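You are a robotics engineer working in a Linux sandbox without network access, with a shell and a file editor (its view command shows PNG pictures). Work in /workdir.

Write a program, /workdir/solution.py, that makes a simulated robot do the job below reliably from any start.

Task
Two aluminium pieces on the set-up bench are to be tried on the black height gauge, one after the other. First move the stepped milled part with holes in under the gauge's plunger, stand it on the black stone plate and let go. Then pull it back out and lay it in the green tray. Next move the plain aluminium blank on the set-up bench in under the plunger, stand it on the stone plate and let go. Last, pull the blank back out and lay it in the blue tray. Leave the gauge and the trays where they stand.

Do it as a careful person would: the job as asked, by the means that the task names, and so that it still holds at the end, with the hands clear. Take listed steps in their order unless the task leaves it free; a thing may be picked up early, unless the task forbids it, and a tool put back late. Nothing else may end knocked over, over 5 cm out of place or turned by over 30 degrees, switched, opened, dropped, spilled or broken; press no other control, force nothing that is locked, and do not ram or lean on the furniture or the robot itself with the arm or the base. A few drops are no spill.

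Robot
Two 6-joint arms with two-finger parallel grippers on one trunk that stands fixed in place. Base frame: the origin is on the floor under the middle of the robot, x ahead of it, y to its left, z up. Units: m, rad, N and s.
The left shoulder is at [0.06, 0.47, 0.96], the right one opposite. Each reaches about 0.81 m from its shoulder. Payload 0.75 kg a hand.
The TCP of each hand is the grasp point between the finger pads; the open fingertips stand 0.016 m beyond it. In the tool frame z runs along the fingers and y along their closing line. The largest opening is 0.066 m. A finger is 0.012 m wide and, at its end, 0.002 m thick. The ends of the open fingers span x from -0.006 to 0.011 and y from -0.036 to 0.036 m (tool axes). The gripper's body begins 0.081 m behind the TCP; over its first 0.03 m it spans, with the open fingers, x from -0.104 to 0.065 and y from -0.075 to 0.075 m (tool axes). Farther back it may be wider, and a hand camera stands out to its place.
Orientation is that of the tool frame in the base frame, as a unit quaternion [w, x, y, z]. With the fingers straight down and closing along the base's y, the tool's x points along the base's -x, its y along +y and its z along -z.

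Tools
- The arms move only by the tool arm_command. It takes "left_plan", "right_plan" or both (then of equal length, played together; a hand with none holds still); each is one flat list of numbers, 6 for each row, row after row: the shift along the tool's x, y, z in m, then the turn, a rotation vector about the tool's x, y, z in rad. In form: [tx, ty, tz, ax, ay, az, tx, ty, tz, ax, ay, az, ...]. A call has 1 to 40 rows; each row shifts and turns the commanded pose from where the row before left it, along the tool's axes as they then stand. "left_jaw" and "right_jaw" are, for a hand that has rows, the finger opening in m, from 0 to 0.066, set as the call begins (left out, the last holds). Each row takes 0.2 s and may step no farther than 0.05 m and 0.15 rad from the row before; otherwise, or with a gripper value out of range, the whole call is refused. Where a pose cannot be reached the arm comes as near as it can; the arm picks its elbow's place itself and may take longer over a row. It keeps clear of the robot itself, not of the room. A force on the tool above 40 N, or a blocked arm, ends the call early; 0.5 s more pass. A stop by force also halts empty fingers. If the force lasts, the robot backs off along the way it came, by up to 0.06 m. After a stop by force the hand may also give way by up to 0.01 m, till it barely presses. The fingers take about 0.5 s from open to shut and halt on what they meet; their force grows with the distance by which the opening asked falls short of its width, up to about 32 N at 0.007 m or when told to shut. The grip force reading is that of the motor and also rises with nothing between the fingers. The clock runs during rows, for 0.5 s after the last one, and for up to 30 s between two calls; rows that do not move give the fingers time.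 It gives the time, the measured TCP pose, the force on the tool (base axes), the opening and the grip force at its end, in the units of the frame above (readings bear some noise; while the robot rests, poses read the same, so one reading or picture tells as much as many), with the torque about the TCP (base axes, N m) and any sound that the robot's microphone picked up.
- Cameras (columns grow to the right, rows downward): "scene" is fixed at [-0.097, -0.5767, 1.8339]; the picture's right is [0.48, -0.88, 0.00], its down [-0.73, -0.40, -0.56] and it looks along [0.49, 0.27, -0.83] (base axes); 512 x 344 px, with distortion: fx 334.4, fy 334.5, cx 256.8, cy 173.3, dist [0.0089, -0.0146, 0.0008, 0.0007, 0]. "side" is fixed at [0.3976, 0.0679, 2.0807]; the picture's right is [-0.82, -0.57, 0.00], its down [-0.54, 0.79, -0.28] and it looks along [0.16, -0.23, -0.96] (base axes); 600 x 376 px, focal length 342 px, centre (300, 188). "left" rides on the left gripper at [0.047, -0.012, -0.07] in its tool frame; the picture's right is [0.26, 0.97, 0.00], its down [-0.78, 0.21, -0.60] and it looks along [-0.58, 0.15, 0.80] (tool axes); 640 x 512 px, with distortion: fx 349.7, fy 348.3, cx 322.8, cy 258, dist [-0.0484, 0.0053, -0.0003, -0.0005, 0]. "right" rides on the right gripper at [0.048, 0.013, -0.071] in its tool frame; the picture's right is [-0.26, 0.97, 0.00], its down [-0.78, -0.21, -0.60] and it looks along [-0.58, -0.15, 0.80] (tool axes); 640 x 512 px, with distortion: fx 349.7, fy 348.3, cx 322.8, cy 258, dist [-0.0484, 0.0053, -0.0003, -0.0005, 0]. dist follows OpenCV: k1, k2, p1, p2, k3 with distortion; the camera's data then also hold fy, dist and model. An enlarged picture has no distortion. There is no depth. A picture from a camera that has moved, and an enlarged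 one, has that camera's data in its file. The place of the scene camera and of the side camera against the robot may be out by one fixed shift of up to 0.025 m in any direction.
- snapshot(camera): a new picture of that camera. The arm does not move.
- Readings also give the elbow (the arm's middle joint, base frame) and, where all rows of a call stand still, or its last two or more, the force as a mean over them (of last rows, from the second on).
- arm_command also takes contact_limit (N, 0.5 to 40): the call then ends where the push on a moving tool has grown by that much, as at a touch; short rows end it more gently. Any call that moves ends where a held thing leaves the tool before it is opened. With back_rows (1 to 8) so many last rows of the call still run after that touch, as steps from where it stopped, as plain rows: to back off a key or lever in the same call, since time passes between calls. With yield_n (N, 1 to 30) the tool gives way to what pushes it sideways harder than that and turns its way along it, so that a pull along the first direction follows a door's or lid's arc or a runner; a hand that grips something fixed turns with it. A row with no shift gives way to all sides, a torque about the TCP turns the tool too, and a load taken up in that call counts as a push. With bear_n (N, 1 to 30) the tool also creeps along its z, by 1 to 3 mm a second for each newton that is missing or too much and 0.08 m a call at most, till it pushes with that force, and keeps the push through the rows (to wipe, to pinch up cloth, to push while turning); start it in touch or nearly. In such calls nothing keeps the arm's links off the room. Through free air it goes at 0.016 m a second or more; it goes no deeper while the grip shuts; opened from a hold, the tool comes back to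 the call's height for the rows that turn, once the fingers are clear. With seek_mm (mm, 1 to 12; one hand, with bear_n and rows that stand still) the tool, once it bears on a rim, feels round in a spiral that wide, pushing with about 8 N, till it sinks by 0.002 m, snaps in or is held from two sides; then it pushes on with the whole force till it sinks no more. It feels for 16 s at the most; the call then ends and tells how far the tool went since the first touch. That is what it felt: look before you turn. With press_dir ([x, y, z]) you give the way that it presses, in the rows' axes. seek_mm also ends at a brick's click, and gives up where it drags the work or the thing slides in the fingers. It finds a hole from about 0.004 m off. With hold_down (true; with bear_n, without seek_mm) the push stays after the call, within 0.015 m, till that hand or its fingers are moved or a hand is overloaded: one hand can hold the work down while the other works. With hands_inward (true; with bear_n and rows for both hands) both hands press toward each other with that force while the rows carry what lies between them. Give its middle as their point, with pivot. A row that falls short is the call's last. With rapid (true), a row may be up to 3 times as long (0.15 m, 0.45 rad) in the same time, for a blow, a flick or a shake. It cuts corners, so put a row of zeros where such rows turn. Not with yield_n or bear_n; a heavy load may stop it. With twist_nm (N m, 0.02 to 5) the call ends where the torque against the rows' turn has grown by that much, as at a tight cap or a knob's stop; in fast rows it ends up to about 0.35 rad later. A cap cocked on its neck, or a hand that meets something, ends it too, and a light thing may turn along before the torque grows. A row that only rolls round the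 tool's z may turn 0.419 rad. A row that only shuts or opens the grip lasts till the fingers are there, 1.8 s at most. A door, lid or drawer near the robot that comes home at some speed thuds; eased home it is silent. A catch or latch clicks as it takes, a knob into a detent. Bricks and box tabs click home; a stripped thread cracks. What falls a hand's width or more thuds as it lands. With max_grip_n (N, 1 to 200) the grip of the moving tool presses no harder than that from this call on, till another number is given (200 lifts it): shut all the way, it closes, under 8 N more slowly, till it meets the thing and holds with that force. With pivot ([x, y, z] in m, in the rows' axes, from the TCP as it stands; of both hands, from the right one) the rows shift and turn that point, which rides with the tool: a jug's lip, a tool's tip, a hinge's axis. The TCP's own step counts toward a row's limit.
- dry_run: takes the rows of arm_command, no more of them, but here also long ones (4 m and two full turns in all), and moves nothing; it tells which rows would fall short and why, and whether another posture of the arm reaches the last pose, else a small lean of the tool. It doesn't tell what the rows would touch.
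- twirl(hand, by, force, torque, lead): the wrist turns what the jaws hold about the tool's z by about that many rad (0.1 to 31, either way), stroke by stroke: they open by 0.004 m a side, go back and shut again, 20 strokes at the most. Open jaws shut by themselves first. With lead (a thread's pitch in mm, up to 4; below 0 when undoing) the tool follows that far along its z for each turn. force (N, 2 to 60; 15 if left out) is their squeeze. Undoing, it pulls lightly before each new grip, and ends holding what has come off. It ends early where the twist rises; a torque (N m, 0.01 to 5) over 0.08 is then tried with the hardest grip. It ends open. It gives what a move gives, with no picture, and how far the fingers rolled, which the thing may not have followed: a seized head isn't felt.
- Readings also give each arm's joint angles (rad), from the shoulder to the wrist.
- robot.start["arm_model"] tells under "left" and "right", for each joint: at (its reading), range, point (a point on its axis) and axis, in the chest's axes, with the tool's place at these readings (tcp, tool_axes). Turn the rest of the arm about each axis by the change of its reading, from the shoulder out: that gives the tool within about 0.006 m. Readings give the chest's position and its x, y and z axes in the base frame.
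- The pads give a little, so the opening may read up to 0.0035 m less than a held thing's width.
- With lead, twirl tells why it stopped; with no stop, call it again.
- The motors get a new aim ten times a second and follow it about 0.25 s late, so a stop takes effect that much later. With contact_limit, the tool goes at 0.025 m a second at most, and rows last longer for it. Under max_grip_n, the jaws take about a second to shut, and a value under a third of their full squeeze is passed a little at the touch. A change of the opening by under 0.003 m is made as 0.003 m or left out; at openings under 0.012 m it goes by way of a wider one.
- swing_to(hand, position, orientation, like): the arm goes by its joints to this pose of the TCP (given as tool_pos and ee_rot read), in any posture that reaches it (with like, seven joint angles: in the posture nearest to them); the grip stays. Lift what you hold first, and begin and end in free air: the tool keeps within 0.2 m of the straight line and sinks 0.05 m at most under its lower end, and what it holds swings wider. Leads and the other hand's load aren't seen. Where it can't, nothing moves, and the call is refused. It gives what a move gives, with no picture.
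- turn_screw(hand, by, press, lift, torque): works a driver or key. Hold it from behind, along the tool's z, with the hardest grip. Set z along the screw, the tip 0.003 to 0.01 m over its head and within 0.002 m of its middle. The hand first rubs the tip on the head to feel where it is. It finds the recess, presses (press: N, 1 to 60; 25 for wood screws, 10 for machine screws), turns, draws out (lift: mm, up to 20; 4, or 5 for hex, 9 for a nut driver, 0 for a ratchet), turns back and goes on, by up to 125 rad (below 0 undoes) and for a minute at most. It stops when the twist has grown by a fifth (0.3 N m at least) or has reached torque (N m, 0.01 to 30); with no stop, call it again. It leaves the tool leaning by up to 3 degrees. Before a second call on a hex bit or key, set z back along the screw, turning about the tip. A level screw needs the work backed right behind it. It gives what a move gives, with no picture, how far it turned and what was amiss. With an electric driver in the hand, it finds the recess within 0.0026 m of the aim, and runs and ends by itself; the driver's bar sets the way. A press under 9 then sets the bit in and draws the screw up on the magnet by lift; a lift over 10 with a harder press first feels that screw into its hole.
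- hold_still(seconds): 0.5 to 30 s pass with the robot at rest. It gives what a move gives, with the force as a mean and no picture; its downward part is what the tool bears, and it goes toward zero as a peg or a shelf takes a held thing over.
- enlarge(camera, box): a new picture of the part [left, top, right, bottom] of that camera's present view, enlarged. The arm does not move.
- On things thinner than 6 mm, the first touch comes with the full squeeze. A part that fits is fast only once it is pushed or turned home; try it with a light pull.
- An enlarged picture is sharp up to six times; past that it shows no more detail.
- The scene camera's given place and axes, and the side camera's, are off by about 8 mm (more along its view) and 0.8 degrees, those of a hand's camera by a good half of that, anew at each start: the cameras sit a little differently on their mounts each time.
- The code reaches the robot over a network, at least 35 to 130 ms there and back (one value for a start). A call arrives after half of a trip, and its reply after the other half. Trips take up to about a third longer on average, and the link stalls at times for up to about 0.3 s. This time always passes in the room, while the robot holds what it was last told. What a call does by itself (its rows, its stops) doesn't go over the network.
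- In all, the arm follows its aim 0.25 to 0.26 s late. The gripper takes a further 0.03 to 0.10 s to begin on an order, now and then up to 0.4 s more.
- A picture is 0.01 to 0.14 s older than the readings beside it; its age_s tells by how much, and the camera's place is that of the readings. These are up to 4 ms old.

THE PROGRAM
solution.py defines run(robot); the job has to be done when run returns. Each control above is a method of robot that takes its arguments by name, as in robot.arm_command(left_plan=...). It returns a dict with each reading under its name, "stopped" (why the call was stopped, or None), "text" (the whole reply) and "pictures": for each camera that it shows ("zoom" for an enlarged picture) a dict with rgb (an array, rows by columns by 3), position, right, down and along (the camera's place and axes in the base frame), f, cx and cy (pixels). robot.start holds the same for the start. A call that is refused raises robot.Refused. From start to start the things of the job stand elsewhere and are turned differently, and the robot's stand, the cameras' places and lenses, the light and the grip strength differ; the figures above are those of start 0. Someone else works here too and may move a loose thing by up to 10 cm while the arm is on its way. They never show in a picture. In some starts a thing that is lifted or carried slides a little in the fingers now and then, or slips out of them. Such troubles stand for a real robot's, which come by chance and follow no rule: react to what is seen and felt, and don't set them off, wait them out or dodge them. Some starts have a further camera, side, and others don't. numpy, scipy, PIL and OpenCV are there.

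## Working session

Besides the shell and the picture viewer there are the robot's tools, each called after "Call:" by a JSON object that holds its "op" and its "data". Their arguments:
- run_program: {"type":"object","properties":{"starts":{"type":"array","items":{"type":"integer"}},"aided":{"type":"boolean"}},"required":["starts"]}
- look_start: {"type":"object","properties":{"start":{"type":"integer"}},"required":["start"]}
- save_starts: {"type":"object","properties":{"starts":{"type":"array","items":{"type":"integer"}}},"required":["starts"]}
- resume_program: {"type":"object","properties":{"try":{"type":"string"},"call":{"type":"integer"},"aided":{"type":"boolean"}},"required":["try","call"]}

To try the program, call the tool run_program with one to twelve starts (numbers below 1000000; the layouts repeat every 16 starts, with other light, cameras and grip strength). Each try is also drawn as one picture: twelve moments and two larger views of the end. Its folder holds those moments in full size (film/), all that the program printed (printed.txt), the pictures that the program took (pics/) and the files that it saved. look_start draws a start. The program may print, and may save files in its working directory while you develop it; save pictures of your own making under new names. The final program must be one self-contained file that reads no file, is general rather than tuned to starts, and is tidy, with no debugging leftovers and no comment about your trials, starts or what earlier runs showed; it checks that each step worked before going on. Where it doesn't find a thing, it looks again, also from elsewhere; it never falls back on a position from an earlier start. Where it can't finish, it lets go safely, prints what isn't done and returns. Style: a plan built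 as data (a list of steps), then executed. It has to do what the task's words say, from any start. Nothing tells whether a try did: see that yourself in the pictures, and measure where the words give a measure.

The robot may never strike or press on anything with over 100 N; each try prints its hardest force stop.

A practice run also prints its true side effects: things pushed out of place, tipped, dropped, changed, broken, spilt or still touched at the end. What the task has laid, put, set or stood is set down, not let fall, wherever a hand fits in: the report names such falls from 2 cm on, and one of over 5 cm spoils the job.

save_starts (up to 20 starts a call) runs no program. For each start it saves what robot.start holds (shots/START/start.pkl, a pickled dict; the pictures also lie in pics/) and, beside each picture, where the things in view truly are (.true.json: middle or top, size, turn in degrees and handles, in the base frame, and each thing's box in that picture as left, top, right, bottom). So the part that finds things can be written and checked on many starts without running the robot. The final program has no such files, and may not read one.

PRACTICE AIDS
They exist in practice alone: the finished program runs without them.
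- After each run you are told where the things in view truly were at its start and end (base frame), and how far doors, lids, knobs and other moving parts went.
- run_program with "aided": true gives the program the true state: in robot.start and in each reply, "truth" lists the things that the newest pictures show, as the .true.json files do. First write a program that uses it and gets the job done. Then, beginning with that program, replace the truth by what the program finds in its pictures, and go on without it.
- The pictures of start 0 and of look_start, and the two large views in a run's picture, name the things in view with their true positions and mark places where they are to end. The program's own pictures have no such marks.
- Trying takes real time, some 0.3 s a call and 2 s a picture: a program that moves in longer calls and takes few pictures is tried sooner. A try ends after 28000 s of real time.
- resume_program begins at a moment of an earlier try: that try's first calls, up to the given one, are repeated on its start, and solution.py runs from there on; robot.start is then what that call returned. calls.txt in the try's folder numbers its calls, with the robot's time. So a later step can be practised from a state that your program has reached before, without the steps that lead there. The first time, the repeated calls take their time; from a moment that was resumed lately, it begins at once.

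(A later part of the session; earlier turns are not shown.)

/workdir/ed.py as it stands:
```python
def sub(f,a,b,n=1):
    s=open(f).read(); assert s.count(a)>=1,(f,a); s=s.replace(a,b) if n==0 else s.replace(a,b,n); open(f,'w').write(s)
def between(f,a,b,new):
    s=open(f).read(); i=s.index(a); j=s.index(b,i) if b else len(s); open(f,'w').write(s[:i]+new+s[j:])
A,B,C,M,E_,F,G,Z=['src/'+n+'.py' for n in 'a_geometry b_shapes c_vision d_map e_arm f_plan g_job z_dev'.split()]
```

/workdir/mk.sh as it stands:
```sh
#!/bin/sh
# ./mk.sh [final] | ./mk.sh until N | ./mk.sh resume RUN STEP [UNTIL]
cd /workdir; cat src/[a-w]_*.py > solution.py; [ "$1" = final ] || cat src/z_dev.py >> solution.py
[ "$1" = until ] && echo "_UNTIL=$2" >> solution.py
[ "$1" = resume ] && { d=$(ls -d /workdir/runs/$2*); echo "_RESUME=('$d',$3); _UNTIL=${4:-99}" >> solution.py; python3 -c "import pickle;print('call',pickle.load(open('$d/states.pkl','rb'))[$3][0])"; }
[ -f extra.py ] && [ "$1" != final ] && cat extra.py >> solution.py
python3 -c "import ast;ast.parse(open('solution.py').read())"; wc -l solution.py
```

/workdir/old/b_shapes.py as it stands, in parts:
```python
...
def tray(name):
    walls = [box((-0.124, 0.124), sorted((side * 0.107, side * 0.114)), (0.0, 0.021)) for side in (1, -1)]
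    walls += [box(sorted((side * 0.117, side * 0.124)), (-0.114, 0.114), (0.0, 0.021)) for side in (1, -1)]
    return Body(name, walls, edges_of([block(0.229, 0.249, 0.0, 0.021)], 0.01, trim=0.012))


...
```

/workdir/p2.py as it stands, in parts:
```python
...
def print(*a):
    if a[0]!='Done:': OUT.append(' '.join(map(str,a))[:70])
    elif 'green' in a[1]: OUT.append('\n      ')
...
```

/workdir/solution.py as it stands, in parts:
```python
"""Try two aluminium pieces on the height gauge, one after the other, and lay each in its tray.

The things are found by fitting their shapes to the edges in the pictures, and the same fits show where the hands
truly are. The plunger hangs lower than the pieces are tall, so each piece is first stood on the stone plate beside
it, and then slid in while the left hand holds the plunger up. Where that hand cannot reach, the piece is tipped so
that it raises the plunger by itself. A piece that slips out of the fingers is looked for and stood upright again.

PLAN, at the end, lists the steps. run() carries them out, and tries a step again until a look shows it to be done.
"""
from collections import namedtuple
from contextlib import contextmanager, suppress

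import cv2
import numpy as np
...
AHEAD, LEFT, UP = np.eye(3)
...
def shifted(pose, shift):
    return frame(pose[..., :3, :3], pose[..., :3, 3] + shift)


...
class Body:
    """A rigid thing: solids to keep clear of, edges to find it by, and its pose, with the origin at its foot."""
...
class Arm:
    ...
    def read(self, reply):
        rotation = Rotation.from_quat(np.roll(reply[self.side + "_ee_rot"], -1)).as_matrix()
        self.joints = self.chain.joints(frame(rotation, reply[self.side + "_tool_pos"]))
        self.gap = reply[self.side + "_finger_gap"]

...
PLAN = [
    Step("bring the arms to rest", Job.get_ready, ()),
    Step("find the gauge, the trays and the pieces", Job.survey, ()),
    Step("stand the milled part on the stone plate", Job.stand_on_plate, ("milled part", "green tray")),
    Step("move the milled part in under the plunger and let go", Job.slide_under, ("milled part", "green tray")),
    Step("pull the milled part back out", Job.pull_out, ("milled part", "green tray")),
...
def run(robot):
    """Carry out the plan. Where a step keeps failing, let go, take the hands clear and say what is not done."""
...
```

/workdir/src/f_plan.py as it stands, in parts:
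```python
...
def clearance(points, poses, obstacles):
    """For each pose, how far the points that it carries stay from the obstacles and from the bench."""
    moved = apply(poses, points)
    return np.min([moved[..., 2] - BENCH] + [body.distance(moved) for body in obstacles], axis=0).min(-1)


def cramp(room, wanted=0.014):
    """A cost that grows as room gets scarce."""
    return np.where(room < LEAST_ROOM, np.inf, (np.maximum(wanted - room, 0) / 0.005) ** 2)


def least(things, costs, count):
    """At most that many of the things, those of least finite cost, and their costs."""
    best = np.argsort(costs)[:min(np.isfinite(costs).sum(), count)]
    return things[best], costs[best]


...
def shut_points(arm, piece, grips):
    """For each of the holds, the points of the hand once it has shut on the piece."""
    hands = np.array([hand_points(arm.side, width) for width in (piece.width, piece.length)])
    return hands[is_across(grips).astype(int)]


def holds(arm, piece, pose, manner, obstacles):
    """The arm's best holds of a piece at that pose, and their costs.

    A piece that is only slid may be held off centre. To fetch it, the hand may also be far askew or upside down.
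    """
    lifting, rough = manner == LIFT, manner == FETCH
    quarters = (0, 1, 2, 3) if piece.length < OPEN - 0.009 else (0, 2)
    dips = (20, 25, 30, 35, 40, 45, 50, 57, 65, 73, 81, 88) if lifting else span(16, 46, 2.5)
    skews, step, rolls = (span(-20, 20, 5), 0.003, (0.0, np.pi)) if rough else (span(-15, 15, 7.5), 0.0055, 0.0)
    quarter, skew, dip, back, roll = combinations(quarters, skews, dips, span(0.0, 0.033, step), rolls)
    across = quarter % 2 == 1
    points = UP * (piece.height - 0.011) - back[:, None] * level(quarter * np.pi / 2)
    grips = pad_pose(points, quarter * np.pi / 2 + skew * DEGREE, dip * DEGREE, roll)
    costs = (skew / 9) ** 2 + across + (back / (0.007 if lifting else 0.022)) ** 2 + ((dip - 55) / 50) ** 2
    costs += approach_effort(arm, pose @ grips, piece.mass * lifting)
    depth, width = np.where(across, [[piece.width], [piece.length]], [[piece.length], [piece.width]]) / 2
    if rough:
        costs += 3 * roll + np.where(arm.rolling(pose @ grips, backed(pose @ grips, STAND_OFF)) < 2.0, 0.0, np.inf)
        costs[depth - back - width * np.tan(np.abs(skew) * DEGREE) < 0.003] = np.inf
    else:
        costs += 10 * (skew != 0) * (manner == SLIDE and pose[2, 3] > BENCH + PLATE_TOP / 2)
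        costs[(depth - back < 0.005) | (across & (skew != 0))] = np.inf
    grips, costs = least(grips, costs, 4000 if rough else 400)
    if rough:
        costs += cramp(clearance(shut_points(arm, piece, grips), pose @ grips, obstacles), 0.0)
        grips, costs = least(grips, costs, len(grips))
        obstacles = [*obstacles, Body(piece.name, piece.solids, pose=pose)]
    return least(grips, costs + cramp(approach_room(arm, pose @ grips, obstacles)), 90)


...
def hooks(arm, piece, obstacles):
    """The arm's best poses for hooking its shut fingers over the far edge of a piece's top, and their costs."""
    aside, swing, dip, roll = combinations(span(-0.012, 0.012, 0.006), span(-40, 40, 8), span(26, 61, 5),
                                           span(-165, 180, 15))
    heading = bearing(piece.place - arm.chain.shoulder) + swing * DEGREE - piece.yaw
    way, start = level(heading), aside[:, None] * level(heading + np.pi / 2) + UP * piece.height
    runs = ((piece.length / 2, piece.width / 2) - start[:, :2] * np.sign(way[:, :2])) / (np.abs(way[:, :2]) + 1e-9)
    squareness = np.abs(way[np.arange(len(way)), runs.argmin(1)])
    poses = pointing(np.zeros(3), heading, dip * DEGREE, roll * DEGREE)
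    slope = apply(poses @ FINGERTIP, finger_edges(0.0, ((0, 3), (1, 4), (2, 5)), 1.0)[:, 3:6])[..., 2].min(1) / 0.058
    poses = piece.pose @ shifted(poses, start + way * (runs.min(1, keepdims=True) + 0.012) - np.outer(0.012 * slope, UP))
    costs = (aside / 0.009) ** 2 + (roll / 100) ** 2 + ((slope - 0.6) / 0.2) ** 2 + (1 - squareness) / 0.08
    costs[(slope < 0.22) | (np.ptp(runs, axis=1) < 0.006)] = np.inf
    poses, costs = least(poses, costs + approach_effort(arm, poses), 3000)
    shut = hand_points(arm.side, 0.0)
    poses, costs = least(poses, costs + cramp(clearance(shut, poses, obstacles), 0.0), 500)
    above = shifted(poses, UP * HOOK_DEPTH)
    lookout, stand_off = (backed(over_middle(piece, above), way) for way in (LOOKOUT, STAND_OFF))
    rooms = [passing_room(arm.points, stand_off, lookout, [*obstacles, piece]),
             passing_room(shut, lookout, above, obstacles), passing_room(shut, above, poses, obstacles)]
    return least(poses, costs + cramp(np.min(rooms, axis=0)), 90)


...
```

```bash
cd /workdir && cat > e1.py <<'E'
from ed import *
sub(F,'''    if rough:
        costs += cramp(clearance(shut_points(arm, piece, grips), pose @ grips, obstacles), 0.0)
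        grips, costs = least(grips, costs, len(grips))
        obstacles = [*obstacles, Body(piece.name, piece.solids, pose=pose)]
''','')
sub(F,'''< 0.003] = np.inf
''','''< 0.003] = np.inf
        grips, costs = least(grips, costs, 4000)
        costs += cramp(clearance(shut_points(arm, piece, grips), pose @ grips, obstacles), 0.0)
        obstacles = [*obstacles, Body(piece.name, piece.solids, pose=pose)]
''')
sub(F,'''    poses = piece.pose @ shifted(poses, start + way * (runs.min(1, keepdims=True) + 0.012) - np.outer(0.012 * slope, UP))
''','''    far_edge = start + way * runs.min(1, keepdims=True)
    poses = piece.pose @ shifted(poses, far_edge + 0.012 * (way - np.outer(slope, UP)))
''')
between(A,'"""Try two','from collections','''"""Try two aluminium pieces on the height gauge, one after the other, and lay each in its tray.

The things are found by fitting their shapes to the edges in the pictures, and the same fits show where the hands
truly are. The plunger hangs lower than the pieces are tall, so each piece is first stood on the stone plate beside
it, and then slid in while the left hand holds the plunger up. Where that hand cannot reach, the piece is tipped so
that it raises the plunger by itself.

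A piece is looked at before each grip and after it. One that has been moved is taken from where it is; if no grip
reaches it there, it is first drawn nearer or pushed round. One that slips out is looked for and stood upright again.

PLAN, at the end, lists the steps. run() carries them out, and tries a step again until a look shows it to be done.
"""
''')
E
python e1.py && ./mk.sh final && awk 'length>120{print FILENAME": "FNR}' solution.py | head; sed -n '/^def holds/,/^def plan_motion/p' src/f_plan.py; cat all16.sh; cat pf.py | head -30; python - <<'E'
import ast,re,collections
s=open('/workdir/solution.py').read(); t=ast.parse(s)
names=collections.Counter(re.findall(r'[A-Za-z_]\w*',s))
print([n for n,c in names.items() if c==1 and any(isinstance(x,(ast.FunctionDef,ast.ClassDef)) and x.name==n or isinstance(x,ast.Name) and x.id==n and isinstance(x.ctx,ast.Store) or isinstance(x,ast.Attribute) and x.attr==n and isinstance(x.ctx,ast.Store) for x in ast.walk(t))])
for f in ast.walk(t):
    if isinstance(f,ast.FunctionDef):
        st={x.id for x in ast.walk(f) if isinstance(x,ast.Name) and isinstance(x.ctx,ast.Store)}|{a.arg for a in f.args.args}; ld={x.id for x in ast.walk(f) if isinstance(x,ast.Name) and isinstance(x.ctx,ast.Load)}
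        if st-ld-{'_','self'}: print(f.name,st-ld-{'_','self'})
E
```

```text
2148 solution.py
def holds(arm, piece, pose, manner, obstacles):
    """The arm's best holds of a piece at that pose, and their costs.

    A piece that is only slid may be held off centre. To fetch it, the hand may also be far askew or upside down.
    """
    lifting, rough = manner == LIFT, manner == FETCH
    quarters = (0, 1, 2, 3) if piece.length < OPEN - 0.009 else (0, 2)
    dips = (20, 25, 30, 35, 40, 45, 50, 57, 65, 73, 81, 88) if lifting else span(16, 46, 2.5)
    skews, step, rolls = (span(-20, 20, 5), 0.003, (0.0, np.pi)) if rough else (span(-15, 15, 7.5), 0.0055, 0.0)
    quarter, skew, dip, back, roll = combinations(quarters, skews, dips, span(0.0, 0.033, step), rolls)
    across = quarter % 2 == 1
    points = UP * (piece.height - 0.011) - back[:, None] * level(quarter * np.pi / 2)
    grips = pad_pose(points, quarter * np.pi / 2 + skew * DEGREE, dip * DEGREE, roll)
    costs = (skew / 9) ** 2 + across + (back / (0.007 if lifting else 0.022)) ** 2 + ((dip - 55) / 50) ** 2
    costs += approach_effort(arm, pose @ grips, piece.mass * lifting)
    depth, width = np.where(across, [[piece.width], [piece.length]], [[piece.length], [piece.width]]) / 2
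    if rough:
        costs += 3 * roll + np.where(arm.rolling(pose @ grips, backed(pose @ grips, STAND_OFF)) < 2.0, 0.0, np.inf)
        costs[depth - back - width * np.tan(np.abs(skew) * DEGREE) < 0.003] = np.inf
        grips, costs = least(grips, costs, 4000)
        costs += cramp(clearance(shut_points(arm, piece, grips), pose @ grips, obstacles), 0.0)
        obstacles = [*obstacles, Body(piece.name, piece.solids, pose=pose)]
    else:
        costs += 10 * (skew != 0) * (manner == SLIDE and pose[2, 3] > BENCH + PLATE_TOP / 2)
        costs[(depth - back < 0.005) | (across & (skew != 0))] = np.inf
    grips, costs = least(grips, costs, 4000 if rough else 400)
    return least(grips, costs + cramp(approach_room(arm, pose @ grips, obstacles)), 90)


def plan_motion(arm, piece, pose, routes, route_costs, manner, obstacles):
(python3 p2.py 0 1 2 3 4 5 6 7 > o1.txt 2>&1 & python3 p2.py 8 9 10 11 12 13 14 15 > o2.txt 2>&1; wait); cat o1.txt o2.txt | sed -E 's/ d-?[0-9]+\/-?[0-9]+ h/ h/g; s/ b[0-9]+//g; s/ h0//g; s/ e[0-9.\/]+ p[0-9.]+//g; s/(C[lr] c[0-9]+( h-?[0-9]+)?) \([^)]*\)/\1/g; s/ m1[0-9][a-zH]+//g' | paste - - | sed -E 's/\s+/ /g' | cut -c1-230 | head -20
# pf.py RUN cols width name... : saved pictures of a final run
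import cv2,sys,glob,numpy as np
d=glob.glob(f'runs/{sys.argv[1]}*')[0]; cols,w=int(sys.argv[2]),int(sys.argv[3]); ims=[]
for a in sys.argv[4:]:
    f=glob.glob(f'{d}/pics/{int(a):03d}_*.png')[0]; im=cv2.imread(f)
    if 'zoom' not in f: im=im[::-1,::-1]
    h=int(w*.8); k=min(w/im.shape[1],h/im.shape[0]); im=cv2.resize(im,None,fx=k,fy=k,interpolation=cv2.INTER_AREA if k<1 else cv2.INTER_CUBIC)
    o=np.zeros((h,w,3),np.uint8); o[:im.shape[0],:im.shape[1]]=im[:h,:w]; cv2.putText(o,f.split('/')[-1][:-4],(4,16),0,.55,(0,255,255),1); ims.append(o)
while len(ims)%cols: ims.append(ims[0]*0)
cv2.imwrite('v/a.png',np.vstack([np.hstack(ims[i:i+cols]) for i in range(0,len(ims),cols)]))
[]
weigh {'best'}
```

```bash
cd /workdir && sh all16.sh; cat push.py
```

```text
0 [79s] Cr c19 h-7 | Wr c18 (-4,-5;50) | Sr c1 (-44,-34;52) | Cr c15 h-90 m2beH | | Cr c18 | Wr c18 (-6,0;0) | Sr c1 (-44,-34;-15) | Cr c0
1 [52s] Cr c21 | Wr c21 (-3,-5;60) | Sr c1 (-44,38;60) | Cl c2 h-90 | | Cr c19 | Wr c19 (-6,-2;20) | Sr c1 (-52,-34;15) | Cr c0
2 [34s] Cr c2 | P24 | Sr c2 (0,0;70) | Sr c2 (-52,22;67) | Cl c1 h-90 | | Cr c1 | P24 | Sr c1 (0,0;20) | Sr c1 (-52,-34;15) | Cr c0
3 [24s] Cr c3 | P24 | Sr c3 (0,0;70) | Sr c2 (-52,22;67) | Cl c1 h-90 | | Cr c3 h-8 | P24 | Sr c1 (0,0;20) | Sr c1 (-52,-34;15) | Cr c0
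4 [25s] Cr c2 | P24 | Sr c2 (0,0;70) | Sr c3 (-52,22;67) m9gaH | Cl c1 h-90 | | Cr c2 | P24 | Sr c1 (0,0;60) | Sr c1 (-44,-42;60) | Cr c0
5 [32s] Cr c2 | P24 | Sr c2 (0,0;80) | Sr c5 (-52,22;67) m5gaH | Cl c1 h-90 | | Cr c1 | P24 | Sr c1 (0,0;0) | Sr c1 (-44,-34;-15) | Cr c0
6 [19s] Cr c21 h-15 | P24 | Sr c11 (-12,-14;50) | Sl c18 h-90 (0,0;75) m4gaH | Sl c8 h-90 (-44,38;82) | Cl c1 h-90 | | Cr c16 h-8 | P24 | Sr c8 (-7,-10;55) m5bl | Sr c8 (-60,-50;68) | Cr c4 h-8 m8blH
7 [30s] Cr c32 h-90 | Wl c20 (-6,2;-15) | Sl c1 (-44,46;-15) | Cl c0 | | Sr c7 h15 (-2,-233;-9) | Cr c21 | P24 | Sr c11 (-10,-6;30) | Sl c9 (-60,-50;22) | Cr c6 h7
8 [27s] Cr c11 h-7 | P24 | Sr c6 (-3,-5;65) m3blH | Sr c9 (-52,22;67) m7bl | Cl c1 h-90 | | Cr c9 | P24 | Sr c5 (-5,-3;25) | Sr c4 (-52,-42;22) | Cr c2 m8blH
9 [25s] Cr c13 h-7 | P24 | Sr c7 (-5,-11;65) m3blH | Sr c4 (-52,22;67) | Cl c1 h-90 | | Cr c10 | P24 | Sr c6 (-5,-3;25) | Sr c6 (-52,-42;15) | Cr c4 h7 m8blH
10 [37s] Cr c2 | P24 | Sr c2 (0,0;70) | Sr c2 (-52,22;67) | Cl c1 h-90 | | Cr c1 | P24 | Sr c1 (0,0;15) | Sr c1 (-52,-34;15) | Cr c0
11 [40s] Cr c2 | P24 | Sr c2 (0,0;75) | Sr c2 (-52,22;67) | Cl c1 h-90 | | Cr c1 | P24 | Sr c1 (0,0;80) | Sr c0 (-44,-34;-90) | Cr c0
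12 [34s] Cr c3 | P24 | Sr c3 (0,0;70) | Sr c3 (-52,22;75) m9gaH | Cl c1 h-90 | | Cr c2 | P24 | Sr c2 (0,0;65) | Sr c1 (-52,-34;75) | Cr c1 h-8
13 [27s] Cr c2 | P24 | Sr c2 (0,0;65) | Sr c3 (-52,22;60) m8gaH | Cl c1 h-90 | | Cr c3 h-7 | P24 | Sr c1 (0,0;70) | Sr c1 (-44,-34;90) | Cr c1 h-7
14 [25s] Cr c2 | P24 | Sr c2 (0,0;70) | Sr c3 (-52,22;67) m9gaH | Cl c1 h-90 | | Cr c3 h7 | P24 | Sr c1 (0,0;60) | Sr c1 (-44,-42;60) | Cr c0
15 [32s] Cr c2 | P24 | Sr c2 (0,0;65) | Sr c2 (-52,22;60) | Cl c1 h-90 | | Cr c1 | P24 | Sr c1 (0,0;5) | Sr c1 (-44,-34;-15) | Cr c1 h7
_po=PLAN[4].action
def _pushy(J,piece,tray):
    if not hasattr(piece,'pushed'):
        piece.pushed=1
        for k in range(2):
            def plan():
                ms=[m for m in J.nudges(piece) if m.manner==PUSH]
                m=best_of(ms)
                if m.arm: _ev('  from',_est(piece,J.map),'roll %.0f dip %.0f head %.0f'%(np.degrees(np.arctan2(m.hold[2,1],-m.hold[2,0])),np.degrees(np.arcsin(-m.hold[2,2])),np.degrees(bearing((piece.pose@m.hold)[:,2]))),'tip',_f(apply(m.way[0]@FINGERTIP,np.zeros(3))),'travel',_f((m.way[1]-m.way[0])[:3,3]))
                return m
            def go():
                m=J.move(piece,plan)
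                if m.arm: J.look_at(m.arm,piece)
            attempt(go)
    return Job.pull_out(J,piece,tray)
_nd=Job.nudges; _ps=pushes
def pushes(arm,piece,obstacles):
    for m in _ps(arm,piece,obstacles):
        turning=abs(wrapped(bearing(m.goal[:,0])-piece.yaw))
        yield m._replace(cost=m.cost+(8*(turning<.35)-10 if getattr(piece,'pushed',0) else 0))
for _i in (4,8): PLAN[_i]=PLAN[_i]._replace(action=_pushy)
```

```bash
cd /workdir && ls extra.py 2>/dev/null; ./mk.sh final && cp solution.py old3/final_v5.py && cp -r src old3/src_v5
```

```text
2148 solution.py
```

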